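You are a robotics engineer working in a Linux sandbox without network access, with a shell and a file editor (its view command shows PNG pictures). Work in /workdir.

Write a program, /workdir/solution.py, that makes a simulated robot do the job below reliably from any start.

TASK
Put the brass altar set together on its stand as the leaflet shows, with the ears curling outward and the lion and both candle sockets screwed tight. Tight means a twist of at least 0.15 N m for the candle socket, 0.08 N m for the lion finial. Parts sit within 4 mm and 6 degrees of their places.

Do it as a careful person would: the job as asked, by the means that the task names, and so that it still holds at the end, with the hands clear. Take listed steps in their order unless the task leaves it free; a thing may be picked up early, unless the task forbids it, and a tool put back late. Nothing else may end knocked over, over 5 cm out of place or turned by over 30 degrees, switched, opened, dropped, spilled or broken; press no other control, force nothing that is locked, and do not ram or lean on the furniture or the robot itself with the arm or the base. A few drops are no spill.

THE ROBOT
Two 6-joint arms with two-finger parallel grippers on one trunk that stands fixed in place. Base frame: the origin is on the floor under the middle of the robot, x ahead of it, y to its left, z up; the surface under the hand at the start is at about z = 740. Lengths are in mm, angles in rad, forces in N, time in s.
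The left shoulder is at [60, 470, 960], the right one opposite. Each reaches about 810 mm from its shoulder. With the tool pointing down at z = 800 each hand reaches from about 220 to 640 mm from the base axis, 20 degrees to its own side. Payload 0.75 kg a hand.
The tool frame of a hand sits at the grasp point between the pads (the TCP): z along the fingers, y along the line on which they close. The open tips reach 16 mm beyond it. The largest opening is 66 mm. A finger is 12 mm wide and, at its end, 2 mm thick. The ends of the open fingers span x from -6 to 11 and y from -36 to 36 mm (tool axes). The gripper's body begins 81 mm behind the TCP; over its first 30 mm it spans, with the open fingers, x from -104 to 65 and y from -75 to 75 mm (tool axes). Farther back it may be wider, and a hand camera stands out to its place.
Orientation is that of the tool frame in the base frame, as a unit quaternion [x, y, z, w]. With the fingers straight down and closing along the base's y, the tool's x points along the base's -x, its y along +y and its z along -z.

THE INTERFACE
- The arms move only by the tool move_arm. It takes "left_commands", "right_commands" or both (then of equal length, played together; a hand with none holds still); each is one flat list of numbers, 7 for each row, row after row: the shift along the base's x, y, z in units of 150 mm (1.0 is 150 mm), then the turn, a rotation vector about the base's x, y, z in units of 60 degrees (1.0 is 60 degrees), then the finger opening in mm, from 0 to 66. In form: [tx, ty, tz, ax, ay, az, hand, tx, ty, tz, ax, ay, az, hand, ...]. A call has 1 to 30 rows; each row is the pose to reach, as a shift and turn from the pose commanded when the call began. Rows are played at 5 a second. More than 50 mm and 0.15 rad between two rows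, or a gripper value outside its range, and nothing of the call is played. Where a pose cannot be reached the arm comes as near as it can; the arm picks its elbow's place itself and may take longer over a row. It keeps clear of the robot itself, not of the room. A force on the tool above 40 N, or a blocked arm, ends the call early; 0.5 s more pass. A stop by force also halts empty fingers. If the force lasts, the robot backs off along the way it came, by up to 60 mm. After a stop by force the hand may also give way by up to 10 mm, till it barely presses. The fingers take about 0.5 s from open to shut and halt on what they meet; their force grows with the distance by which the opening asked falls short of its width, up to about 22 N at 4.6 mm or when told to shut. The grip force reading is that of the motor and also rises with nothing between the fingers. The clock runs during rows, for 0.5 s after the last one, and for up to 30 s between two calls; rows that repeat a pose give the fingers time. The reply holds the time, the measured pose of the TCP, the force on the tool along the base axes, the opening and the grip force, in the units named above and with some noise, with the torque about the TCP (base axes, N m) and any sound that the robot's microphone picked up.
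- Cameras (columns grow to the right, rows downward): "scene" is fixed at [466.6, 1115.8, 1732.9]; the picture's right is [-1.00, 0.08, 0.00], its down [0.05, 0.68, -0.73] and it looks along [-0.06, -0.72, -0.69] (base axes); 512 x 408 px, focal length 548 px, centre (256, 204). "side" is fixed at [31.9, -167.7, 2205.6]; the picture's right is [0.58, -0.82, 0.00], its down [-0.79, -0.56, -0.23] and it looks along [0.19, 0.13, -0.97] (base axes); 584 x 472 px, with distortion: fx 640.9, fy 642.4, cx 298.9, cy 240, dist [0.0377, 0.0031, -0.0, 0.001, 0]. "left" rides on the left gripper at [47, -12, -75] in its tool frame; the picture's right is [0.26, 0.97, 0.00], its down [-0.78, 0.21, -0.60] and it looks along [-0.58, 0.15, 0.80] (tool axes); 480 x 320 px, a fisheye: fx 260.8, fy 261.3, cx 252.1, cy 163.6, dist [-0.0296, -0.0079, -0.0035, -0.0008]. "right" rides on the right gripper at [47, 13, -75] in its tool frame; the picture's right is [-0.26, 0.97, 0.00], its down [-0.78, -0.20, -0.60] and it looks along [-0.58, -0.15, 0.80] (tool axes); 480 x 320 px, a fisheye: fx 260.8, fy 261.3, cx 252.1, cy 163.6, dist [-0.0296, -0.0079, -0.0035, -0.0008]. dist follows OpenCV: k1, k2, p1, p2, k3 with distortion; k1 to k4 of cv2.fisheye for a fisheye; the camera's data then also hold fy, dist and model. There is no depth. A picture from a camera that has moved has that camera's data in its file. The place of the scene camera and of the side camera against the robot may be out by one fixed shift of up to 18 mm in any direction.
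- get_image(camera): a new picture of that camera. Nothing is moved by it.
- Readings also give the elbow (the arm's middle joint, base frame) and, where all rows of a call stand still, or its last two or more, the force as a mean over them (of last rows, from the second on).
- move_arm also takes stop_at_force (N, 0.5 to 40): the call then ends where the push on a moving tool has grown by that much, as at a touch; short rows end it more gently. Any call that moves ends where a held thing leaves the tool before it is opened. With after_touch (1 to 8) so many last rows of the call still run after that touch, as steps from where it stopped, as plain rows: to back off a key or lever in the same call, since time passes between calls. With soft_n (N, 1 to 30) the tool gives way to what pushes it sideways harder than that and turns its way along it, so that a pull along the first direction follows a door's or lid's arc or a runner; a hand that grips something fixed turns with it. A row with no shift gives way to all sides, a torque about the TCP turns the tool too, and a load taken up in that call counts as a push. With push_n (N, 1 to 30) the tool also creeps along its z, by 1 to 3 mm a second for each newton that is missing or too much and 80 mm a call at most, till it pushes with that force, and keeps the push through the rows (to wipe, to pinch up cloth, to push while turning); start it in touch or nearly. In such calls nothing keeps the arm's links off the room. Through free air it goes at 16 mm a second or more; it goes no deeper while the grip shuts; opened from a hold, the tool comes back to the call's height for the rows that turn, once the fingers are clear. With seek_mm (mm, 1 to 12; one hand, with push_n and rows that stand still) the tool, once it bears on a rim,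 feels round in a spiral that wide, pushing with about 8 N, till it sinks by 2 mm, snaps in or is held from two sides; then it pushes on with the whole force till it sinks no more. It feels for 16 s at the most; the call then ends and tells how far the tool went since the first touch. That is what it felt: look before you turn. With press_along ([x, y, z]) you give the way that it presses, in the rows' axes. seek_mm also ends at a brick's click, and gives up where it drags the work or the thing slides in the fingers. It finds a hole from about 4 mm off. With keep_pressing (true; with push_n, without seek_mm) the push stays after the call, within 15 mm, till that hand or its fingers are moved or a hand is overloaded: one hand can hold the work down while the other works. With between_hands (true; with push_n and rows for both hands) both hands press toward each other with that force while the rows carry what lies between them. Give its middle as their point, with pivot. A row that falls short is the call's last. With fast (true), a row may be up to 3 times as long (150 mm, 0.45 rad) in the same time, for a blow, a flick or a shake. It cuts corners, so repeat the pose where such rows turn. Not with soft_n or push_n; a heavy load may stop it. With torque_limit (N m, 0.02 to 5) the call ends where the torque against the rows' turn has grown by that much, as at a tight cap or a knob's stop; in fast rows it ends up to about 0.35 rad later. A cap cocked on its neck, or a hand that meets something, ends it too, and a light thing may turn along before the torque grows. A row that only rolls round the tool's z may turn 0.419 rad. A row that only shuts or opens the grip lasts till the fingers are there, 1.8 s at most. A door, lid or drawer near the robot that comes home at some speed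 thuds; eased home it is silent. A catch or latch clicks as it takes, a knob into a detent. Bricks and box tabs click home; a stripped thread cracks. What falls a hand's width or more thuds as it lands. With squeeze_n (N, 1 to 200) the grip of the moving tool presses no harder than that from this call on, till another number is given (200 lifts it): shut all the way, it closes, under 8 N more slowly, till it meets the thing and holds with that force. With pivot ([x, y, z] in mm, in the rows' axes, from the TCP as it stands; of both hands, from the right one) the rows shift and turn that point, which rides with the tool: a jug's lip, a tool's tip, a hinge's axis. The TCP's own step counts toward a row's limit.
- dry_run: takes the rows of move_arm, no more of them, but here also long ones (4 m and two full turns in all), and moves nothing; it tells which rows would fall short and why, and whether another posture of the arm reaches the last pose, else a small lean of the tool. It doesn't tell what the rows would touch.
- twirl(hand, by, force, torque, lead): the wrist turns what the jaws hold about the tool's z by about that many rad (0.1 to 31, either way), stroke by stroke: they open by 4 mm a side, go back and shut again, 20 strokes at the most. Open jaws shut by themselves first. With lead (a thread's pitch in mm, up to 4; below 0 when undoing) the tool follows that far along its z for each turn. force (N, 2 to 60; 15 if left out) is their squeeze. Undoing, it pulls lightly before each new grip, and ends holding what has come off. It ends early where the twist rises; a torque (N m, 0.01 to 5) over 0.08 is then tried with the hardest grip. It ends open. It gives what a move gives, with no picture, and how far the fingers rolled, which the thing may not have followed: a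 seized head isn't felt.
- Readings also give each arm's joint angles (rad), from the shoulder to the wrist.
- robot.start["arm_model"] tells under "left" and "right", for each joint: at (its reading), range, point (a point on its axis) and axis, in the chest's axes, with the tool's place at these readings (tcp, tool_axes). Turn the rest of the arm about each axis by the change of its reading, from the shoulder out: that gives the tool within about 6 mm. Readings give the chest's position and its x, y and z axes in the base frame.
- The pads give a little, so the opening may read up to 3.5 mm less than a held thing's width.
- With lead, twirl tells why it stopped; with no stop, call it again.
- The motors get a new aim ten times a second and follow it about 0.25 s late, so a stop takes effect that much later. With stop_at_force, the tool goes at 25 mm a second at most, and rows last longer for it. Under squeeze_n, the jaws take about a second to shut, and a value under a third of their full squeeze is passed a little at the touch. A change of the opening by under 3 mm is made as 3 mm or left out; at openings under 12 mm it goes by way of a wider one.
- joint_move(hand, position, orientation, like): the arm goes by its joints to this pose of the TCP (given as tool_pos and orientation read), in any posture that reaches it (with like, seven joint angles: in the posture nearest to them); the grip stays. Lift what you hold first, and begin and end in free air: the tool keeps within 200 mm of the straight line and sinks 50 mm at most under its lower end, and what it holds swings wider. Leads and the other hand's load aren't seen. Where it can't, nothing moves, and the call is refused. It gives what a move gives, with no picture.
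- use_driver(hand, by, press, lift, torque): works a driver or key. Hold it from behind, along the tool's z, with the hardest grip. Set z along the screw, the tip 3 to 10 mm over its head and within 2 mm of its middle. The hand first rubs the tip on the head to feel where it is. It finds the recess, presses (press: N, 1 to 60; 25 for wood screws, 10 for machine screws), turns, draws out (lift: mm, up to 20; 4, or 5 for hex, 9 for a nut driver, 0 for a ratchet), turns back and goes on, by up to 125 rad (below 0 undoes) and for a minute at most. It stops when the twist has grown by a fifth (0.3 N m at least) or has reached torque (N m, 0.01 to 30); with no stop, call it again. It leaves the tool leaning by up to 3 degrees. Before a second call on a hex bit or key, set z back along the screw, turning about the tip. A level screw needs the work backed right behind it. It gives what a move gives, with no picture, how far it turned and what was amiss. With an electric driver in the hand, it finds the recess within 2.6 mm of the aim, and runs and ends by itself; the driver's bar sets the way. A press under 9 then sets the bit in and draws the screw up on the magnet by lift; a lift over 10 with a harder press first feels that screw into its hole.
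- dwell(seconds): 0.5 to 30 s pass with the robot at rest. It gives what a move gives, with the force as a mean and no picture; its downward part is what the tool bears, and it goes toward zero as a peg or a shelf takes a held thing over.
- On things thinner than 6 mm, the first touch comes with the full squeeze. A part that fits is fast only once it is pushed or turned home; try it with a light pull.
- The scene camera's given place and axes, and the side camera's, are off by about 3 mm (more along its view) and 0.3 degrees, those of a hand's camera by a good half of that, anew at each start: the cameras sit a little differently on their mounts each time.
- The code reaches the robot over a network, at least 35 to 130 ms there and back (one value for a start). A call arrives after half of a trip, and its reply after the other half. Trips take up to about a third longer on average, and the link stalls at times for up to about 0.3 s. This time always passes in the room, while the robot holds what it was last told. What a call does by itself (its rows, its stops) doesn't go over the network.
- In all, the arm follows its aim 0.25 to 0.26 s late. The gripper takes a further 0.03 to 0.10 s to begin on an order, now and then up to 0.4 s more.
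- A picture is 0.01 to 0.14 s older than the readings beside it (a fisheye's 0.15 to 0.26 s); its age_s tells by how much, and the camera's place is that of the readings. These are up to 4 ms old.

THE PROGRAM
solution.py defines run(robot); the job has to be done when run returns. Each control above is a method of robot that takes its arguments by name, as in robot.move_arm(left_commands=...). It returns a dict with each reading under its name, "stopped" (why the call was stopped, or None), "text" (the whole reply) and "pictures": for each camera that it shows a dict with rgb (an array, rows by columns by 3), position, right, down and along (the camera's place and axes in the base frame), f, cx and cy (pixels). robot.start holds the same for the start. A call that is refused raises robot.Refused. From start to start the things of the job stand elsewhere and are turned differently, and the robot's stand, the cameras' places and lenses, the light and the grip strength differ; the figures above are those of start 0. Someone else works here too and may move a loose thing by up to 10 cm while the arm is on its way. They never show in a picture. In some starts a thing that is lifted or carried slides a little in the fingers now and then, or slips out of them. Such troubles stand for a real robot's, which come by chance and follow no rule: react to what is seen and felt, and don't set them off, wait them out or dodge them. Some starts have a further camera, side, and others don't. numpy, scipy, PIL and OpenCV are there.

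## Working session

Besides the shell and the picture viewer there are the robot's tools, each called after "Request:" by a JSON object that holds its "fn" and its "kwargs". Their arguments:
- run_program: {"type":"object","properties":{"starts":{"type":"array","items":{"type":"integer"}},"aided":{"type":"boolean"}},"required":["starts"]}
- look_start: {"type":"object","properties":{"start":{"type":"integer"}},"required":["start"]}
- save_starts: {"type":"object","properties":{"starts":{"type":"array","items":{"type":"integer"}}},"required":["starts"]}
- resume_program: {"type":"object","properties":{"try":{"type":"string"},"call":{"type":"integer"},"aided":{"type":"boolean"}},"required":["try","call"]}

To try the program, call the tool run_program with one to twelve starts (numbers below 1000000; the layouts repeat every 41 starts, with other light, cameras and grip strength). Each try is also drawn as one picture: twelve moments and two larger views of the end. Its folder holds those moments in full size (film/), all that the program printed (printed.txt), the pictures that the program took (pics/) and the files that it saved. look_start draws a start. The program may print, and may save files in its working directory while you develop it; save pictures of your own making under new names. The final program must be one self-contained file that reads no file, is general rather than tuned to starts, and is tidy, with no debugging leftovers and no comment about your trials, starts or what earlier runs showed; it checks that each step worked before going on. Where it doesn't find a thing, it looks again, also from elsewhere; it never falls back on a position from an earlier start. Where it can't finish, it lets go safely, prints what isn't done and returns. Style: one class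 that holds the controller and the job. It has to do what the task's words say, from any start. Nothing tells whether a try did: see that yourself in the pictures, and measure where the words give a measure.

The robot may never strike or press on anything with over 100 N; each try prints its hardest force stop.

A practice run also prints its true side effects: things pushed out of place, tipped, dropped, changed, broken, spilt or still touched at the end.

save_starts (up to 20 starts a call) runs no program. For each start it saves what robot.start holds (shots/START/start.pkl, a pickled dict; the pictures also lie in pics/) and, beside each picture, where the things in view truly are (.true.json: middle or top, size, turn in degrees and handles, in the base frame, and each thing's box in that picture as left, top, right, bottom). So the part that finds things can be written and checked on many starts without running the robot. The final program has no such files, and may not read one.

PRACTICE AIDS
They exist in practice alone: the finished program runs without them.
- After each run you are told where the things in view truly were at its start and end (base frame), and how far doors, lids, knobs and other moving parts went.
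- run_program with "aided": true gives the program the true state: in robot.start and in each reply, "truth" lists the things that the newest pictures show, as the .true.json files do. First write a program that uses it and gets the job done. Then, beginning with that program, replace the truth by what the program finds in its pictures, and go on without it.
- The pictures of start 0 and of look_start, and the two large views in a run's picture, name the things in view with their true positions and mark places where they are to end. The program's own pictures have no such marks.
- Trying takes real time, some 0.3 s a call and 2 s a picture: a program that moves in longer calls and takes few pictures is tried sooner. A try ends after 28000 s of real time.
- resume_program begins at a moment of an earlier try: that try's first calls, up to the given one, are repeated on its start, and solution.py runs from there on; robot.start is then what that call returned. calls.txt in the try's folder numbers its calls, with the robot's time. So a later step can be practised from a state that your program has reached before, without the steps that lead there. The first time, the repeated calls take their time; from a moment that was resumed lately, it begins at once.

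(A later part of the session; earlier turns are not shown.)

```bash
cd /workdir && cat src/c_arm.py src/b_see.py
```

```text
from a_geom import *


# ---------------------------------------------------------------- the arms

SHOULDER = {"left": at(60, 470, 960), "right": at(60, -470, 960)}
SENSE = {"left": np.array([-1, 1, 1, -1, 1, -1]), "right": np.ones(6)}  # makes both arms' joints turn alike
JOINTS = [0, 1, 3, 4, 5, 6]  # the readings that belong to a joint
LINKS = np.array([(0, 0, 0), (0, 0, 0), (59.55, 0, 300), (0, 0, 200), (0, 0, 100), (0, 0, 199.7)])
AXES = [2, 1, 1, 2, 1, 2]
LOWER = np.array([-3.054, -1.815, 0.2, -3.054, -1.832, -3.054])
UPPER = np.array([3.054, 1.221, 3.106, 3.054, 2.199, 3.054])
ROOMY = np.array([(-160, -90, 34, -160, 12, -165), (160, 66, 160, 160, 116, 165)]) * DEG  # for the ways between
MARGINS = np.array([[(5, 5, 12, 5, 5, 5), (20, 20, 36, 25, 20, 25)],  # the least and the easy way to each range's ends
                    [(5, 0.8, 20, 5, 3, 5), (20, 7, 35, 25, 15, 25)]]) * DEG
MASSES = [(1, 0.79, (21, 0, 227)), (2, 0.32, (0, 0, 106)), (3, 0.41, (0, 0, 51)), (4, 0.12, (-11, 0, 47)),
          (5, 0.59, (-23, 0, -91))]  # link, kg, centre
SAG = np.array([0, 0.165, 0.17, 0.55, 0.39, 0.1]) * DEG  # how far a joint gives for each N m
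DOWN = pose(turn=(0, np.pi, 0))

# Balls (x, y, z, radius) round the gripper, a finger with its pad at y = 0, and the links.
GRIPPER_BALLS = np.array(
    [(x, y, -97, 21) for x in (-14, 10) for y in range(-56, 57, 28)]
    + [(x, y, z, 19) for x in (-88, -64, -42) for y in (-9, 9) for z in (-98, -120)]
    + [(x, y, -82, 17) for x in (36, 50) for y in (-14, 14)]
    + [(0, 0, z, 40) for z in (-135, -165, -200)], float)
FINGER_BALLS = np.array(
    [(x, 1.2, 14.5, 1.7) for x in (0, 4, 8)] + [(x, 3, 7, 3.2) for x in (-2, 8)] + [(x, 5, -2, 4.5) for x in (-4, 9)]
    + [(x, 8.5, -14, 6.5) for x in (-6, 9)] + [(x, 13, -30, 9) for x in (-9, 10)]
    + [(x, 16, -49, 12) for x in (-11, 4, 19)] + [(x, 18, -68, 12) for x in (-5, 7)], float)
LINK_BALLS = [(1, np.array([(0, 0, 150, 45), (0, 0, 220, 45), (20, 0, 290, 50)], float)),
              (2, np.array([(0, 0, z, 36) for z in range(0, 300, 40)], float))]

# Joint angles of the right arm; the left arm's are their mirror image.
SURVEY = np.array([(-30, 10, 100, 40, 115, -15), (-5, -5, 110, 20, 85, -10), (-5, 20, 70, 5, 115, -65),
                   (10, 25, 65, 0, 100, -65), (5, -25, 125, -10, 70, -60), (50, -35, 130, -40, 75, -55),
                   (60, 25, 70, 5, 85, 45), (45, 20, 80, 30, 70, 55), (45, -10, 115, 15, 70, 35)]) * DEG
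REST = np.array([-10, -48, 118, 0, 100, 0]) * DEG
MIRROR = {"left": np.array([-1, 1, 1, -1, 1, -1]), "right": np.ones(6)}


def frames(base, q):
    """The six links' poses for joint angles (or rows of them); the last is the tool's."""
    out, T = [], base
    for offset, axis, angle in zip(LINKS, AXES, np.moveaxis(np.asarray(q, float), -1, 0)):
        step = np.zeros(angle.shape + (4, 4))
        i, j = (axis + 1) % 3, (axis + 2) % 3
        step[..., i, i] = step[..., j, j] = np.cos(angle)
        step[..., j, i], step[..., i, j] = np.sin(angle), -np.sin(angle)
        step[..., axis, axis], step[..., :3, 3], step[..., 3, 3] = 1, offset, 1
        T = T @ step
        out.append(T)
    return out


def joints_for(T, flip):
    """Joint angles for tool poses in the shoulder's frame, with the wrist bent one way (1) or the other (-1)."""
    wrist = T[..., :3, 3] - LINKS[5, 2] * T[..., :3, 2]
    upper, fore, crook = length(LINKS[2]), LINKS[3, 2] + LINKS[4, 2], np.arctan2(LINKS[2, 0], LINKS[2, 2])
    cosine = (length(wrist) ** 2 - upper ** 2 - fore ** 2) / (2 * upper * fore)
    bend = np.arccos(np.clip(cosine, -1, 1))
    waist = np.arctan2(wrist[..., 1], wrist[..., 0])
    shoulder = (np.arctan2(length(wrist[..., :2]), wrist[..., 2]) - crook
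                - np.arctan2(fore * np.sin(bend), upper + fore * np.cos(bend)))
    slope = shoulder + bend + crook
    x = np.stack([np.cos(waist) * np.cos(slope), np.sin(waist) * np.cos(slope), -np.sin(slope)], -1)
    y = np.stack([-np.sin(waist), np.cos(waist), 0 * waist], -1)
    M = np.stack([x, y, cross(x, y)], -2) @ T[..., :3, :3]
    return np.stack([waist, shoulder, bend + crook, np.arctan2(flip * M[..., 1, 2], flip * M[..., 0, 2]),
                     flip * np.arccos(np.clip(M[..., 2, 2], -1, 1)),
                     np.arctan2(flip * M[..., 2, 1], -flip * M[..., 2, 0])], -1)


def joint_twists(links):
    """The twist in the base frame that each joint gives, as columns."""
    axes = np.array([T[:3, axis] for T, axis in zip(links, AXES)])
    return np.c_[axes, cross(np.array([T[:3, 3] for T in links]), axes)].T


def weight_torques(q, load):
    """The torques (N m) of the arm's weight and of a load (kg) at the tool."""
    links = frames(np.eye(4), q)
    torques = np.zeros(np.shape(q))
    for link, kg, centre in MASSES + [(5, load, (0, 0, 0))]:
        spot = links[link][..., :3, :3] @ centre + links[link][..., :3, 3]
        for j in range(link + 1):
            moment = cross(spot - links[j][..., :3, 3], -9.81e-3 * kg * UP)
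            torques[..., j] += (moment * links[j][..., :3, AXES[j]]).sum(-1)
    return torques


def friction_band(torques):
    """How far each joint trails its aim when it slides."""
    return (np.array([0.25, 0.18, 0.28, 0.16, 0.14, 0.26]) + [0, 0.08, 0.06, 0, 0.05, 0] * abs(torques)) * DEG


def finger_balls(gap):
    one = FINGER_BALLS + [0, gap / 2, 0, 0]
    return np.r_[one, one * [1, -1, 1, 1]]


def solid(a, b, z0, z1, corner=0.0, x=0.0, y=0.0):
    """An upright box with rounded corners: its pose, half sizes and corner radius."""
    return at(x, y, (z0 + z1) / 2), np.array([a, b, (z1 - z0) / 2]), corner


def drum(r, z0, z1, x=0.0, y=0.0):
    return solid(r, r, z0, z1, r, x, y)


def placed(solids, T):
    return [(T @ place, half, corner) for place, half, corner in solids]


ROBOT_SOLIDS = [solid(200, 604, 798, 834, x=-16), drum(62, 834, 1010, 60, 470), drum(62, 834, 1010, 60, -470)]


def clearance(T, balls, solids, cap=40.0):
    """For each pose, the least distance (up to cap) between balls that ride on it and the solids."""
    shape, T = T.shape[:-2], T.reshape(-1, 4, 4)
    least = np.full(len(T), cap)
    middle = (balls[:, :3].min(0) + balls[:, :3].max(0)) / 2
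    radius = (length(balls[:, :3] - middle) + balls[:, 3]).max()
    centres = T[:, :3, :3] @ middle + T[:, :3, 3]
    for place, half, corner in solids:
        back = inverse(place)
        near = np.flatnonzero(length(np.maximum(abs(carry(back, centres)) - half, 0)) < radius + least)
        if len(near):
            x, y, z = np.moveaxis(abs((back @ T[near])[:, :3] @ np.c_[balls[:, :3], np.ones(len(balls))].T), 1, 0)
            x, y, z = x - (half[0] - corner), y - (half[1] - corner), z - half[2]
            flat = np.hypot(np.maximum(x, 0), np.maximum(y, 0)) + np.minimum(np.maximum(x, y), 0) - corner
            far = np.hypot(np.maximum(flat, 0), np.maximum(z, 0)) + np.minimum(np.maximum(flat, z), 0)
            least[near] = np.minimum(least[near], (far - balls[:, 3]).min(1))
    return least.reshape(shape)
from a_geom import *


# ---------------------------------------------------------------- outlines in pictures

def stuff_maps(colour):
    """How much each pixel looks like each stuff, judged by its hue and brightness. Brass passes for pine, too."""
    def step(x):
        return 0.5 + 0.5 * np.tanh(x / 2)

    level, green, bright = np.log(colour + 12), colour[..., 1], colour.max(2)
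    red, blue = level[..., 0] - level[..., 1], level[..., 2] - level[..., 1]
    table = (red < -0.12) & (blue > -0.15) & (green > 70)
    cast = np.median(blue[table]) if table.sum() > 2000 else 0.0
    sure = np.clip((bright - 15) / 35, 0.2, 1)  # the hue of a dark pixel is mostly grain
    red, blue = (red + 1.2 * cast) * sure, (blue - cast) * sure
    yellow = step((-blue - 0.19) / 0.04)
    pine = yellow * step((blue + 0.46) / 0.03) * step((red - 0.07) / 0.025) * step((205 - green) / 8)
    plain = 1 - yellow
    shine = plain * step((green - 238) / 5)
    teal = plain * step((-red - 0.15) / 0.03) * step((bright - 45) / 5)
    crimson = plain * step((red - 0.56) / 0.05)
    dark = (plain - teal) * step((62 - bright) / 5) * step((0.12 - red) / 0.03)
    wood = np.maximum(plain - crimson - dark, 0) * step((red - 0.02) / 0.04) * step((190 - green) / 20)
    maps = {BRASS: yellow - pine + 0.7 * shine, WOOD: wood, RED: crimson, PINE: yellow, DARK: dark, TEAL: teal}
    return np.array([maps.get(stuff, 0 * red) * 255 for stuff in range(8)]).astype(np.uint8)


def read_camera(picture):
    """A hand camera's picture with its lens, its given pose, and what each pixel seems to show."""
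    u, _, vt = np.linalg.svd(np.array([picture["right"], picture["down"], picture["along"]], float).T)
    given = pose(picture["position"])
    given[:3, :3] = u @ vt
    colour = cv2.GaussianBlur(np.asarray(picture["rgb"], np.float32), (0, 0), 0.6)
    black = cv2.morphologyEx((colour.max(2) < 5).astype(np.uint8), cv2.MORPH_OPEN, np.ones((5, 5)))
    return Rec(given=given, f=np.array([picture["f"], picture["fy"]], float), dist=picture["dist"], colour=colour,
               c=np.array([picture["cx"], picture["cy"]], float) - 0.5, stuff=stuff_maps(colour),
               valid=255 * cv2.erode(1 - black, np.ones((7, 7)), borderValue=0))


def sample(image, uv):
    """Bilinear values of an image at an array of pixels."""
    flat = uv.reshape(-1, 2).astype(np.float32)
    count = len(flat)
    flat = np.resize(flat, (count // 1024 + 1, 1024, 2))
    out = cv2.remap(image, flat, None, cv2.INTER_LINEAR, borderMode=cv2.BORDER_REPLICATE)
    return out.reshape(-1, *image.shape[2:])[:count].reshape(uv.shape[:-1] + image.shape[2:])


def stuff_at(cam, stuff, uv):
    """How much the pixels look like the stuff that is named for each."""
    rows = cam.stuff.shape[1]
    spots = np.stack([uv[..., 0], np.clip(uv[..., 1], 0, rows - 1) + rows * np.asarray(stuff)], -1)
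    return sample(cam.stuff.reshape(-1, cam.stuff.shape[2]), spots) / 255


def open_at(cam, uv):
    """Whether the pixels are in the picture and show something else than the dark robot."""
    return (sample(cam.valid, uv) == 255) & (stuff_at(cam, DARK, uv) < 0.5)


def some(rows, keep):
    return Rec(**{key: value[keep] for key, value in vars(rows).items()})


def visible_edges(cam, bodies, wanted, spacing=3.0):
    """The edge points of the wanted bodies that the camera should see, with the stuff on both of their sides."""
    found = []
    for index in wanted:
        m, T = bodies[index]
        middle = carry(T, m.middle)
        far = length(middle)
        if far < m.radius or np.arccos(middle[2] / far) - np.arcsin(m.radius / far) < 1.05:
            e = edge_points(m, T, spacing / cam.f[0])
            e.body, e.X, e.M = np.full(len(e.x), index), carry(T, e.x), e.normal @ T[:3, :3].T
            found.append(vars(e))
    if not found:
        return None
    e = Rec(**{key: np.concatenate([f[key] for f in found]) for key in found[0]})
    e.uv = project(cam, e.X)
    e = some(e, (sample(cam.valid, e.uv) == 255) & (e.X[:, 2] > 5))
    e.size = length(e.X) / cam.f[0]
    depth, behind = first_hit(bodies, unit(e.X + e.M * (e.size * np.where(e.outline, 1.0, 0.2))[:, None]))
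    e.outer = np.where(e.outline, behind, e.outer)
    e.step = project(cam, e.X + e.M * e.size[:, None]) - e.uv
    e.marked = (e.inner != e.outer) & (e.inner != STEEL)
    e = some(e, depth > length(e.X) - 1.0)
    return e if len(e.x) else None


def find_edges(cam, e, reach):
    """Looks across each edge point for the picture's edges: their offsets in pixels and how well they suit."""
    offsets = np.arange(-reach - 2.5, reach + 2.6, 0.5)
    line = e.uv[:, None] + offsets[:, None] * e.step[:, None]
    along = unit(e.step)[:, None, ::-1] * [-1, 1]
    colour = sum(sample(cam.colour, line + k * along) for k in (-1.2, 0, 1.2)) / 3
    own = stuff_at(cam, e.inner[:, None], line)
    change = length(colour[:, 6:-4] - colour[:, 4:-6])
    strength = change / (12 + 0.12 * colour[:, 5:-5].mean(2))
    within, beyond = np.maximum(own[:, :-10], own[:, 2:-8]), np.minimum(own[:, 10:], own[:, 8:-2])
    suits = np.where(e.marked[:, None], np.clip(within - beyond, 0.03, 1), 0.4)
    dark = stuff_at(cam, DARK, line)
    suits = suits * np.where(((e.inner != DARK) & (e.outer != DARK))[:, None], 1 - 0.9 * dark[:, 10:], 1)
    score = suits * strength ** 2 / (strength ** 2 + 0.25) * (sample(cam.valid, line[:, 5:-5]) == 255)
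    before, here, after = change[:, :-2], change[:, 1:-1], change[:, 2:]
    score = score[:, 1:-1] * ((here > before) & (here >= after))
    exact = offsets[6:-6] + 0.25 * (before - after) / np.minimum(before - 2 * here + after, -1e-3)
    best = np.argsort(-score, axis=1)[:, :4]
    e.scores = np.take_along_axis(score, best, 1)
    e.offsets = np.where(e.scores > 0, np.take_along_axis(exact, best, 1), 99.0)
    return e


def match(e, moved, sigma):
    """For each edge point, moved by so many pixels, the offset to its edge in the picture and the trust in it."""
    odds = e.scores * np.exp(-0.5 * ((e.offsets - moved[:, None]) / sigma[:, None]) ** 2)
    total = odds.sum(1) + 1e-9
    return (odds * e.offsets).sum(1) / total, (odds * e.scores).sum(1) / (total + 0.12)


def contrast(cam, e, poses, gap):
    """For poses of a body in the camera's frame: the sum over its outline of its stuff inside less its stuff
    outside, and how many points of the outline are open to view."""
    inside, outside = (project(cam, carry(poses, e.x + e.normal * side)) for side in (-(min(gap, 3.0) + gap) / 2, gap))
    seen = open_at(cam, inside) & (sample(cam.valid, outside) == 255)
    return ((stuff_at(cam, e.inner, inside) - stuff_at(cam, e.inner, outside)) * seen).sum(-1), seen.sum(-1)


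def best_pose(cams, shape, T, frame, reach, rng, rounds=4, tries=250):
    """The pose of a mesh, within a reach of twists in a frame, whose outline suits the pictures best; its score."""
    score = 0.0
    for k in range(rounds):
        twists = rng.uniform(-1, 1, (tries, 6)) * reach * 0.45 ** k
        twists[0] = 0
        poses = about(frame, nudge(twists)) @ T
        lever = length(carry(T, shape.middle) - frame[:3, 3]) + shape.radius / 2
        coarse = (reach[:3].max() * lever + reach[3:].max()) * 0.45 ** k / 6
        total, seen, count = 0.0, 0.0, 0
        for cam in cams:
            back = inverse(cam.T)
            e = visible_edges(cam, [(shape, back @ T)] + cam.bodies, [0], 4.0)
            if e is not None and e.marked.sum() > 5:
                e = some(e, np.flatnonzero(e.marked)[::e.marked.sum() // 70 + 1])
                gain, points = contrast(cam, e, back @ poses, max(coarse, 1.5 * np.median(e.size)))
                total, seen, count = total + gain, seen + points, count + len(e.x)
        if not count:
            return T, 0.0
        scores = total / np.maximum(seen, 0.7 * np.max(seen) + 10)
        T, score = poses[scores.argmax()], scores.max()
        frame = about(frame, nudge(twists[scores.argmax()])) @ frame
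    return T, score
```

```bash
cd /workdir && cat src/e_job.py
```

```text
from b_see import *
from d_parts import *

# ---------------------------------------------------------------- the controller and the job

ARM_DOUBT = np.r_[np.array([1.2, 0.6, 0.7, 3.2, 2.5, 3.0]) * DEG, spread((0.4, 0.5, 0.05), (7, 3.5, 1.2)),
                  spread(0.25, (1.5, 1.5, 2.8))]  # joints' zeros, the shoulder's mount, the camera's mount
ROUNDING = 0.032 * DEG  # of the joints' readings
COUNTS = {"stand": 1, "rack": 1, "burner": 1, "ear": 2, "lid": 1, "lion": 1, "foot": 2, "baluster": 2, "catcher": 2,
          "sleeve": 2, "socket": 2, "candle": 2}
RELAY_COST = 2.5
MISHAPS = 4
PADS = at(2.5, 0, 10)
SLIDE = spread((2, 15, 3), (7, 0.7, 7))  # how far a thing may shift between the pads
CELL = 4.0
GRID = np.stack(np.meshgrid(np.arange(100, 1000, CELL), np.arange(-700, 850, CELL), indexing="ij"), -1)


class AltarJob:
    """Holds what is known of the arms and the parts, moves the arms and does the job."""

    def __init__(self, robot):
        self.robot = robot
        self.rng = np.random.default_rng(1)
        self.arms = [Rec(hand=hand, span=np.arange(24) + 24 * i, error=np.zeros(24), held=None, hold=None,
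                         read=np.zeros(6), opening=66.0, press=0.0, way_out=[], trim=np.zeros(12),
                         trim_cov=np.diag(np.full(18, 0.07 * DEG) ** 2))
                     for i, hand in enumerate(HANDS)]
        kinds = [kind for kind, count in COUNTS.items() for _ in range(count)]
        self.things = [Rec(kind=kind, form=KINDS[kind], span=np.arange(6) + 48 + 6 * i, T=np.eye(4), holder=None,
                           lost=True, seat=None, fit=None) for i, kind in enumerate(kinds)]
        self.cov = np.diag(np.r_[ARM_DOUBT, np.zeros(6), ARM_DOUBT, np.zeros(6), np.ones(6 * len(kinds))] ** 2)
        self.seats = seats_on(self.things[0])
        self.room, self.bare, self.ghosts, self.shunned = None, None, [], []
        self.note(robot.start)
        for arm in self.arms:
            arm.mount = inverse(self.tool(arm)) @ read_camera(robot.start["pictures"][arm.hand]).given
            self.forget_aim(arm)

    def all_of(self, kind):
        return [thing for thing in self.things if thing.kind == kind]

    # ------------------------------------------------------------ readings and motion

    def note(self, reply):
        """Keeps the readings of a reply. The tool's place refines the rounded joint angles."""
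        for arm in self.arms:
            q = np.array(reply[arm.hand + "_joint angles"])[JOINTS] * SENSE[arm.hand]
            if abs(q - arm.read).max() > 0.04 * DEG:
                links = frames(SHOULDER[arm.hand], q)
                J = (adjoint(pose(-links[-1][:3, 3])) @ joint_twists(links))[3:]
                miss = np.array(reply[arm.hand + "_tool_pos"]) - links[-1][:3, 3]
                arm.read, arm.q = q, q + J.T @ np.linalg.solve(J @ J.T + 1e5 * np.eye(3), miss)
                self.new_stance(arm)
            arm.gap, arm.squeeze = reply[arm.hand + "_finger_gap"], reply[arm.hand + "_grip_force"]
            arm.force = np.array(reply.get(arm.hand + "_mean force", reply[arm.hand + "_ft_force"]))
            arm.torque = np.array(reply[arm.hand + "_torque"])
        return reply

    def new_stance(self, arm):
        """Forgets what pictures have told of the rounding of an arm's readings."""
        span = arm.span[18:]
        arm.error[18:], self.cov[span], self.cov[:, span] = 0, 0, 0
        self.cov[span, span] = ROUNDING ** 2

    def links(self, arm, q=None, error=None):
        """Where the links truly are at these readings."""
        error = arm.error if error is None else error
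        return frames(SHOULDER[arm.hand] @ nudge(error[6:12]), (arm.q if q is None else q) + error[:6] + error[18:])

    def tool(self, arm, q=None):
        return self.links(arm, q)[-1]

    def joints(self, arm, T):
        """The readings at which the tool truly has these poses."""
        return joints_for(inverse(SHOULDER[arm.hand] @ nudge(arm.error[6:12])) @ T, 1) - arm.error[:6]

    def where(self, thing):
        return thing.T if thing.holder is None else self.tool(thing.holder) @ thing.T

    def give(self, arm, q):
        """How far the joints sag at these angles, and how far they trail their aim when they slide."""
        torques = weight_torques(q, (arm.held.form.kg if arm.held else 0.0) - arm.press / 9.81)
        return SAG * torques + arm.trim[:6], np.maximum(friction_band(torques) + arm.trim[6:], 0.03 * DEG)

    def aimed(self, arm):
        """The joint angles that the motors aim at."""
        options = [joints_for(inverse(SHOULDER[arm.hand]) @ arm.aim, flip) for flip in (1, -1)]
        q = min(options, key=lambda option: abs(option - arm.q).sum())
        swing = q[3] - arm.q[3] if abs(arm.q[4]) < 8 * DEG else 0.0
        return q + np.array([0, 0, 0, -1, 0, 1]) * swing

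    def send(self, arm, aims, opening=None, **options):
        """Plays tool poses, as the robot reckons them, row by row. Returns why it stopped, if it did."""
        arm.opening = arm.opening if opening is None else float(np.clip(opening, 0, 66))
        for first in range(0, len(aims), 30):
            chunk = aims[first:first + 30]
            rows = np.c_[(chunk[:, :3, 3] - arm.aim[:3, 3]) / 150,
                         twist_of(chunk @ inverse(arm.aim))[:, :3] / (60 * DEG), np.full(len(chunk), arm.opening)]
            reply = self.note(self.robot.move_arm(**{arm.hand + "_commands": rows.ravel().tolist()}, **options))
            arm.aim = chunk[-1]
            if reply["stopped"] or "out of reach" in reply["text"]:
                self.forget_aim(arm)
                self.say("stopped:", (reply["stopped"] or reply["text"].split("out of reach")[1])[:90])  # dev
                self.check_grip(arm)
                return reply["stopped"] or "out of reach"
        self.check_grip(arm)
        return None

    def check_grip(self, arm):
        thing = arm.held
        if thing and arm.gap < 0.3 * arm.hold.width:
            thing.T, thing.holder, thing.lost, arm.held = self.where(thing), None, True, None
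            raise RuntimeError(f"the {thing.kind} slipped out of the fingers")

    def forget_aim(self, arm):
        """After a call that moved the aim by itself, takes it to be where the arm would rest as it stands."""
        arm.press = 0.0
        arm.aim = frames(SHOULDER[arm.hand], arm.q - self.give(arm, arm.q)[0])[-1]
        arm.trim_cov[12:, 12:] += np.diag(spread(1.0, 5.0) ** 2)

    def play(self, arm, path, opening=None, learn=True, rest=2, **options):
        """Takes the joints through rows of angles, aiming past them by their sag and friction."""
        path = np.r_[arm.q[None], path]
        sag, band = self.give(arm, path)
        sides = [np.clip((self.aimed(arm) - arm.q + sag[0]) / band[0], -1, 1)]
        for step in np.diff(path, axis=0):
            sides.append(np.clip(sides[-1] + step / (0.07 * DEG), -1, 1))
        aims = frames(SHOULDER[arm.hand], (path - sag + np.array(sides) * band)[1:])[-1]
        lead = twist_of(inverse(arm.aim) @ aims[0])
        extra = int(max(length(lead[:3]) / 0.14, length(lead[3:]) / 45))
        aims = np.r_[between(arm.aim, aims[0], np.arange(1, extra + 1) / (extra + 1)), aims, aims[[-1] * rest]]
        stopped = self.send(arm, aims, opening, **options)
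        arm.trim_cov[:6, :6] += np.diag(np.minimum(0.002 * abs(path[-1] - path[0]) + 0.005 * DEG, 0.07 * DEG) ** 2)
        if learn and not stopped and abs(arm.q - path[-1]).max() < 5 * DEG:
            sliding = (abs(sides[-1]) > 0.99) & (abs(path[-1] - path[max(0, len(path) - 4)]) > 0.25 * DEG)
            self.learn(arm, arm.q - path[-1], sides[-1], np.where(sliding, 0.04 * DEG, 0.6 * band[-1]))
        return stopped

    def learn(self, arm, miss, sides, loose):
        """Corrects the joints' sag and friction, and the aim that the robot holds, by how far a move missed."""
        links = frames(SHOULDER[arm.hand], arm.q)
        J = adjoint(pose(-links[-1][:3, 3])) @ joint_twists(links)
        J[:3] = links[-1][:3, :3].T @ J[:3]
        spill = np.linalg.pinv(J)
        H = np.c_[np.eye(6), -np.diag(sides), spill]
        noise = spill * spread(0.13, 0.45) ** 2 @ spill.T + np.diag(loose ** 2)
        gain = arm.trim_cov @ H.T @ np.linalg.inv(H @ arm.trim_cov @ H.T + noise)
        change = gain @ miss
        arm.trim, arm.aim = arm.trim + change[:12], pose(change[15:]) @ arm.aim @ pose(turn=change[12:15])
        arm.trim_cov -= gain @ H @ arm.trim_cov

    def paced(self, arm, way, speed):
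        """Rows along a dense way of joint angles, at a speed in mm a row, eased at both ends."""
        poses = self.tool(arm, way)
        moves = twist_of(inverse(poses[:-1]) @ poses[1:])
        effort = np.max([length(moves[:, 3:]), 310 * length(moves[:, :3]), 200 * abs(np.diff(way, axis=0)).max(1)], 0)
        marks = np.r_[0, np.cumsum(effort + 1e-6)]
        count = 1
        while True:
            pace = np.minimum(np.minimum(0.4 * np.arange(1, count + 1), 0.2 * np.arange(count, 0, -1) ** 1.5), 1)
            if pace.sum() * speed >= marks[-1]:
                spots = np.cumsum(pace) / pace.sum() * marks[-1]
                return np.stack([np.interp(spots, marks, column) for column in way.T], -1)
            count += 1

    def line(self, arm, *goals, speed=20.0, **options):
        """Takes the tool straight from each true pose to the next."""
        poses = [between(*ends, np.linspace(0, 1, 25)) for ends in zip((self.tool(arm), *goals), goals)]
        way = np.unwrap(self.joints(arm, np.concatenate(poses)), axis=0)
        return self.play(arm, self.paced(arm, np.clip(way, LOWER, UPPER), speed), **options)

    def swing(self, arm, stops, speed=36.0, **options):
        """Takes the joints straight from each set of angles to the next."""
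        stops = np.array([arm.q, *stops])
        marks = np.linspace(0, len(stops) - 1, 60 * len(stops))
        way = np.stack([np.interp(marks, np.arange(len(stops)), column) for column in stops.T], -1)
        stopped = self.play(arm, self.paced(arm, way, speed), **options)
        if not stopped and abs(arm.q - stops[-1]).max() > 25 * DEG:
            self.say("REPOSE", arm.q / DEG, stops / DEG)  # dev
            self.repose(arm, stops[-1])
        return stopped

    def repose(self, arm, q):
        """Goes to these joint angles where rows have left the wrist in another posture."""
        T, like = frames(SHOULDER[arm.hand], q)[-1], np.zeros(7)
        like[JOINTS] = q * SENSE[arm.hand]
        try:
            self.note(self.robot.joint_move(hand=arm.hand, position=T[:3, 3].tolist(), like=like.tolist(),
                                            orientation=Rotation.from_matrix(T[:3, :3]).as_quat().tolist()))
        except self.robot.Refused:
            return
        arm.aim = T
        self.play(arm, q[None], learn=False, rest=2)

    def fingers(self, arm, opening, rows=3, **options):
        return self.send(arm, arm.aim[None].repeat(rows, 0), opening, **options)

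    # ------------------------------------------------------------ the filter

    def picture(self, arm):
        cam = read_camera(self.robot.get_image(camera=arm.hand)["pictures"][arm.hand])
        links = frames(SHOULDER[arm.hand], arm.q)
        J = adjoint(inverse(links[-1])) @ joint_twists(links) / spread(0.03, 0.1)[:, None]
        miss = twist_of(inverse(links[-1]) @ cam.given @ inverse(arm.mount)) / spread(0.03, 0.1)
        arm.q = arm.q + np.linalg.solve(J.T @ J + np.eye(6) / (0.05 * DEG) ** 2, J.T @ miss)
        cam.arm, cam.stances = arm, [Rec(arm=a, q=a.q, gap=a.gap, read=a.read) for a in (arm, self.other(arm))]
        return self.pose_camera(cam)

    def pose_camera(self, cam, without=None):
        """Gives a picture its camera's true pose, and the bodies that may hide something in it."""
        tools = [self.tool(stance.arm, stance.q) for stance in cam.stances]
        cam.T = tools[0] @ cam.arm.mount @ nudge(cam.arm.error[12:18])
        back = inverse(cam.T)
        cam.bodies = [(finger, back @ tool @ at(y=side * stance.gap / 2))
                      for tool, stance in zip(tools, cam.stances) for finger, side in zip(FINGERS, (1, -1))]
        cam.bodies += [(t.form.mesh, back @ self.where(t)) for t in self.things if not t.lost and t is not without]
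        return cam

    def put(self, thing, T, doubt, holder=None, frame=None):
        """Sets a thing's pose, in the base frame or in a tool's, and the doubt of it in a frame."""
        frame = pose(carry(T, thing.form.mesh.middle * UP)) if frame is None else frame
        A = adjoint(inverse(T) @ frame) * doubt
        self.cov[thing.span], self.cov[:, thing.span] = 0, 0
        self.cov[np.ix_(thing.span, thing.span)] = A @ A.T + 1e-12 * np.eye(6)
        thing.T, thing.holder, thing.lost = T, holder, False

    def loosen(self, thing, doubt, frame=None):
        """Allows that a thing has moved a little."""
        A = adjoint(inverse(thing.T) @ (pose(thing.T[:3, 3]) if frame is None else frame)) * doubt
        self.cov[np.ix_(thing.span, thing.span)] += A @ A.T

    def belief(self):
        return self.cov.copy(), [arm.error.copy() for arm in self.arms], [(thing.T, thing.fit) for thing in self.things]

    def believe(self, belief):
        self.cov = belief[0].copy()
        for arm, error in zip(self.arms, belief[1]):
            arm.error = error.copy()
        for thing, entry in zip(self.things, belief[2]):
            thing.T, thing.fit = entry

    def in_view(self, cam, things, y):
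        """The fingers and things in the camera's frame after the change y of the filter's state and of each body's
        own misfit; and how their twists follow y."""
        arm, carriers, entries = cam.arm, {None: (np.eye(4), np.zeros((6, len(y))))}, []
        for stance in cam.stances:
            hand, span = stance.arm.hand, stance.arm.span
            links, moves = self.links(stance.arm, stance.q, stance.arm.error + y[span]), np.zeros((6, len(y)))
            moves[:, span[:6]] = moves[:, span[18:]] = joint_twists(links)
            moves[:, span[6:12]] = adjoint(SHOULDER[hand])
            carriers[hand] = links[-1], moves
            entries += [(finger, hand, at(y=side * stance.gap / 2), None) for finger, side in zip(FINGERS, (1, -1))]
        entries += [(t.form.mesh, t.holder and t.holder.hand, t.T @ nudge(y[t.span]), t.span) for t in things]
        tool, eye_moves = carriers[arm.hand][0], carriers[arm.hand][1].copy()
        eye = tool @ arm.mount @ nudge((arm.error + y[arm.span])[12:18])
        eye_moves[:, arm.span[12:18]] = adjoint(eye)
        bodies, blocks = [], []
        for index, (shape, hand, T, span) in enumerate(entries):
            T, own = carriers[hand][0] @ T, len(self.cov) + 6 * index + np.arange(6)
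            block = adjoint(inverse(T)) @ (carriers[hand][1] - eye_moves)
            block[:, own] = np.eye(6)
            if span is not None:
                block[:, span] = np.eye(6)
            bodies.append((shape, inverse(eye) @ T @ nudge(y[own])))
            blocks.append(block)
        return bodies, np.concatenate(blocks)

    @staticmethod
    def misfit(cam, shape, T, floor):
        """The covariance of the twist by which a body's outline may seem to be off in one picture."""
        sight = shape.middle - inverse(T)[:3, 3]
        pixel = length(sight) / cam.f[0]
        shift = floor + 0.2 * pixel
        A = adjoint(pose(shape.middle)) * np.r_[np.full(3, shift / shape.radius), np.full(3, shift)]
        depth = np.r_[0, 0, 0, sight * 0.25 * pixel / shape.radius]
        return A @ A.T + np.outer(depth, depth)

    def absorb(self, cam, only=None, turn=(0, 0, 0), with_fingers=False):
        """Corrects the arms' errors and the things' poses by the edges in a picture, or by those of some things."""
        stale = cam.stances[0].read is not cam.arm.read
        if stale:
            self.new_stance(cam.arm)
        self.pose_camera(cam)
        things = [thing for thing in self.things if not thing.lost]
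        size, count = len(self.cov), len(things) + 4
        self.cov[cam.arm.span[:18], cam.arm.span[:18]] += (0.006 * ARM_DOUBT) ** 2
        prior = block_diag(self.cov, *[self.misfit(cam, *body, 0.08 if index > 3 else 0.8)
                                       for index, body in enumerate(cam.bodies)])
        y = np.zeros(len(prior))
        y[cam.arm.span[12:15]] = turn
        wanted = [k for k, thing in enumerate(things, 4) if only is None or any(thing is other for other in only)]
        for index in wanted:
            things[index - 4].fit = None
        for reach, shrink in ((12, (1, 0.7, 0.5)), (7, (0.4, 0.25, 0.15)), (4, (0.1, 0, 0))):
            bodies, A = self.in_view(cam, things, y)
            e = visible_edges(cam, bodies, [0, 1] * with_fingers + wanted)
            if e is None:
                return
            find_edges(cam, e, reach)
            J = np.zeros((len(e.x), count, 6))
            J[np.arange(len(e.x)), e.body] = np.c_[cross(e.x, e.normal), e.normal] / e.size[:, None]
            J, spread_of = J.reshape(len(e.x), -1), prior @ A.T
            S, start = A @ spread_of, A @ y
            wide = np.minimum(np.sqrt(((J @ S) * J).sum(1)) * 1.5, 6.0)
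            for share in shrink:
                sigma = np.hypot(share * wide, 0.9)
                offsets, trust = match(e, J @ (A @ y - start), sigma)
                weighted = J.T * trust / sigma ** 2
                solver = np.linalg.inv(np.eye(len(S)) + weighted @ J @ S)
                y = spread_of @ (solver @ (weighted @ (offsets + J @ start)))
        self.cov -= spread_of[:size] @ solver @ weighted @ J @ spread_of[:size].T
        self.cov = (self.cov + self.cov.T) / 2
        for arm in self.arms:
            arm.error = arm.error + y[arm.span]
        for index, thing in enumerate(things, 4):
            thing.T = thing.T @ nudge(y[thing.span])
            mine = some(e, (e.body == index) & e.marked)
            if len(mine.x) >= 12:
                gain, seen = contrast(cam, mine, bodies[index][1], 1.7 * np.median(mine.size))
                thing.fit = gain / seen if seen >= max(12, len(mine.x) / 2) else None
        if stale:
            self.new_stance(cam.arm)
        self.pose_camera(cam)

    # ------------------------------------------------------------ finding things

    def table_map(self, cams, stuffs, height):
        """For each cell at a height over the table: in how many pictures it shows the stuffs, and is in view."""
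        points = np.concatenate([GRID, np.full(GRID.shape[:2] + (1,), TABLE_Z + height)], -1)
        shown, seen = np.zeros(GRID.shape[:2]), np.zeros(GRID.shape[:2])
        for cam in cams:
            X = carry(inverse(cam.T), points)
            uv = project(cam, X)
            free = open_at(cam, uv) & (length(X) < 2.6 * (cam.T[2, 3] - TABLE_Z))
            like = sum(stuff_at(cam, stuff, uv) for stuff in stuffs) * free
            asked = like > 0.2
            free[asked] = np.isinf(first_hit(cam.bodies[2:], unit(X[asked]))[0])
            shown, seen = shown + like * free, seen + free
        return shown, seen

    def blobs(self, cams, stuffs, height, split):
        """Middle and area of each patch of some stuffs that no known thing accounts for, or of each of its lobes."""
        shown, seen = self.table_map(cams, stuffs, height)
        mask = ndimage.binary_opening(shown > 0.62 * seen + 0.1, np.ones((2, 2)))
        labels, count = ndimage.label(mask)
        if split and count:
            depth = ndimage.gaussian_filter(ndimage.distance_transform_edt(mask), 1.0)
            peaks, count = ndimage.label(mask & (depth == ndimage.maximum_filter(depth, 5)))
            labels = peaks[tuple(ndimage.distance_transform_edt(peaks == 0, return_indices=True)[1])] * mask
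        found = [GRID[labels == k] for k in range(1, count + 1)]
        return [Rec(middle=cells.mean(0), area=len(cells) * CELL ** 2) for cells in found if len(cells) > 6]

    def best_views(self, cams, point, count):
        """The pictures that show a point from nearest."""
        def rank(cam):
            X = carry(inverse(cam.T), point + 22 * np.r_[np.eye(3), -np.eye(3)[:2]])
            return length(X).mean() / (open_at(cam, project(cam, X)).mean() ** 3 + 1e-3)

        return [cam for cam in sorted(cams, key=rank)[:count] if rank(cam) < 2500]

    def recognise(self, cams, form, middle, reach=14.0):
        """The best pose of a kind of part at rest near a spot, and its score."""
        tries = []
        for rest in form.rests:
            upright = lean_of(rest) < 0.1
            steps = 1 if upright and form.turns > 2 else 10 // (form.turns if upright else 1)
            for step in range(steps):
                frame = at(*middle, TABLE_Z, step * 36 * DEG)
                wide = spread((0, 0, 22 * (steps > 1)), (reach, reach, 0))
                tries.append(best_pose(cams[:3], form.mesh, frame @ rest, frame, wide, self.rng, 2, 120) + (wide,))
        refined = [best_pose(cams, form.mesh, T, pose(carry(T, form.mesh.middle)), 0.4 * wide, self.rng, 3, 100)
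                   for T, _, wide in sorted(tries, key=lambda entry: -entry[1])[:2]]
        return max(refined, key=lambda entry: entry[1])

    def search(self, cams, split=False):
        """Looks in these pictures for the things that are lost."""
        for stuffs, height in (((PINE, RED), 20), ((BRASS,), 7), ((RED,), 6)):
            wanted = [t for t in self.things if t.lost and np.bincount(t.form.mesh.stuff).argmax() == stuffs[0]]
            if not wanted:
                continue
            offers = []
            for blob in self.blobs([self.pose_camera(cam) for cam in cams], stuffs, height, split):
                views = self.best_views(cams, np.r_[blob.middle, TABLE_Z + 15], 5)
                for kind in {thing.kind for thing in wanted}:
                    size = np.ptp(KINDS[kind].mesh.V, axis=0)
                    if views and (0.5 if kind == "rack" else 0.15) < blob.area / (size[0] * size[1]) < 6:
                        offers.append((*self.recognise(views, KINDS[kind], blob.middle), kind, blob))
            taken = []
            for T, score, kind, blob in sorted(offers, key=lambda offer: -offer[1]):
                thing = next((t for t in wanted if t.lost and t.kind == kind), None)
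                if thing and score > 0.5 and not any(blob is other for other in taken):
                    taken.append(blob)
                    self.set_down(thing, T, 3.0)
                    if kind == "rack":
                        self.fill_rack(cams, thing)

    def set_down(self, thing, T, doubt):
        """Notes that a thing rests at a pose, to within so many mm sideways."""
        upright = lean_of(T) < 0.1
        yaw = 0.01 if upright and thing.form.turns > 2 else min(2 * doubt / thing.form.mesh.radius / DEG, 8)
        tilt = 0.15 if upright else 4
        self.put(thing, T, spread((tilt, tilt, yaw), (doubt, doubt, 0.15 if upright else 1.0)), frame=pose(T[:3, 3]))

    def fill_rack(self, cams, rack):
        """Finds which way round the rack stands and what stands in its slots."""
        views = self.best_views([self.pose_camera(cam) for cam in cams], carry(rack.T, (0, 0, 50)), 5)
        options = []
        for R in (rack.T, rack.T @ at(yaw=np.pi)):
            found = []
            for kind, x in RACK_SLOTS:
                slot = R @ at(x, 0, RACK_FLOOR)
                found.append(max((best_pose(views, KINDS[kind].mesh, slot @ at(yaw=yaw), slot, spread(1, (3, 3, 0)),
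                                            self.rng, 2, 60) + (slot @ at(yaw=yaw), kind) for yaw in (0, np.pi)),
                                 key=lambda entry: entry[1]))
            options.append((sum(entry[1] for entry in found), R, found))
        _, R, found = max(options, key=lambda option: option[0])
        self.set_down(rack, R, 3.0)
        for _, score, slot, kind in found:
            thing = next((t for t in self.all_of(kind) if t.lost), None)
            if thing and score > 0.3:
                self.put(thing, slot, spread((2, 2, 3 if kind == "ear" else 0.01), (2, 2, 0.2)), frame=slot)

    def find_stand(self, cams):
        """Finds the stand in pictures whose cameras are not yet known well, and from it the arms' errors."""
        stand = self.all_of("stand")[0]
        shown, seen = self.table_map(cams, (WOOD, RED), STAND_TOP)
        share = (shown / (seen + 1)).astype(np.float32)
        best = (0, None)
        for yaw in np.arange(0, 180, 5) * DEG:
            spots = abs(np.stack(np.mgrid[-50:51, -50:51], -1) * CELL @ at(yaw=yaw)[:2, :2])
            votes = cv2.filter2D(share, -1, (spots < (190, 58)).all(-1).astype(np.float32), borderType=0)
            if votes.max() > best[0]:
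                best = (votes.max(), at(*GRID[np.unravel_index(votes.argmax(), votes.shape)], TABLE_Z, yaw))
        if best[1] is None:
            return False
        self.set_down(stand, best[1], 25.0)
        good = 0
        for cam in sorted(cams, key=lambda cam: -self.share_in_view(cam, stand)):
            if self.share_in_view(cam, stand) > 0.35:
                self.pose_camera(cam, stand)
                doubt = np.sqrt(np.diag(self.cov)[cam.arm.span[3:6]].sum()) / DEG
                T, score = best_pose([cam], stand.form.mesh, stand.T, cam.T, spread(min(3 * doubt + 2, 13), 0),
                                     self.rng, 5, 900)
                if score > 0.35:
                    self.absorb(cam, None, twist_of(inverse(cam.T) @ stand.T @ inverse(T) @ cam.T)[:3], True)
                    good += (stand.fit or 0) > 0.5
        return good >= 4

    def share_in_view(self, cam, thing):
        points = carry(inverse(self.pose_camera(cam).T) @ thing.T, thing.form.balls[:, :3])
        return open_at(cam, project(cam, points)).mean()

    def reabsorb(self, cams):
        """Fits everything to these pictures anew, starting from what is known."""
        self.cov[:48], self.cov[:, :48] = 0, 0
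        self.cov[:48, :48] = np.diag(np.tile(np.r_[0.4 * ARM_DOUBT, np.full(6, ROUNDING)], 2) ** 2)
        for thing in self.things:
            if not thing.lost:
                self.loosen(thing, spread((0, 0, 1 if thing.form.turns <= 2 else 0), (2, 2, 0)))
        for cam in cams:
            self.absorb(cam, with_fingers=True)

    def map_room(self, cams):
        """Finds where the table is bare, and how far each spot over it is from things that aren't of the job."""
        cells = GRID[::2, ::2]
        levels = (np.arange(42) + 0.5) * 2 * CELL
        points = np.concatenate([cells, np.full(cells.shape[:2] + (1,), TABLE_Z)], -1)

        def sight(spots):
            shown, seen = np.zeros(spots.shape[:-1]), np.zeros(spots.shape[:-1])
            for cam in cams:
                uv = project(cam, carry(inverse(cam.T), spots))
                free = open_at(cam, uv) & (stuff_at(cam, BRASS, uv) < 0.5)
                shown, seen = shown + free * (stuff_at(cam, TEAL, uv) > 0.7), seen + free
            return shown > np.minimum(0.3 * seen, 1), seen

        bare, seen = sight(points)
        hull = cv2.convexHull(np.argwhere(ndimage.binary_opening(bare, iterations=4))[:, ::-1].astype(np.int32))
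        table = cv2.fillConvexPoly(np.zeros(bare.shape, np.uint8), hull, 1) > 0
        apart = clearance(pose(points + 5 * UP), np.zeros((1, 4)), self.solids(), 60.0)
        covered = ndimage.binary_opening(~bare & (seen > 1) & (apart > 10), np.ones((3, 3)))
        taken = ndimage.binary_opening(ndimage.binary_erosion(table, iterations=3) & covered & (apart > 30), iterations=2)
        taken = ndimage.binary_dilation(taken, iterations=4, mask=covered)
        filled = np.zeros(bare.shape + levels.shape, bool)
        filled[taken] = np.cumsum(sight(points[taken][:, None] + levels[:, None] * UP)[0], axis=1) < 2
        self.room = ndimage.distance_transform_edt(~filled, 2 * CELL).astype(np.float32)
        self.bare = ndimage.distance_transform_edt(table & ~taken, 2 * CELL)
```

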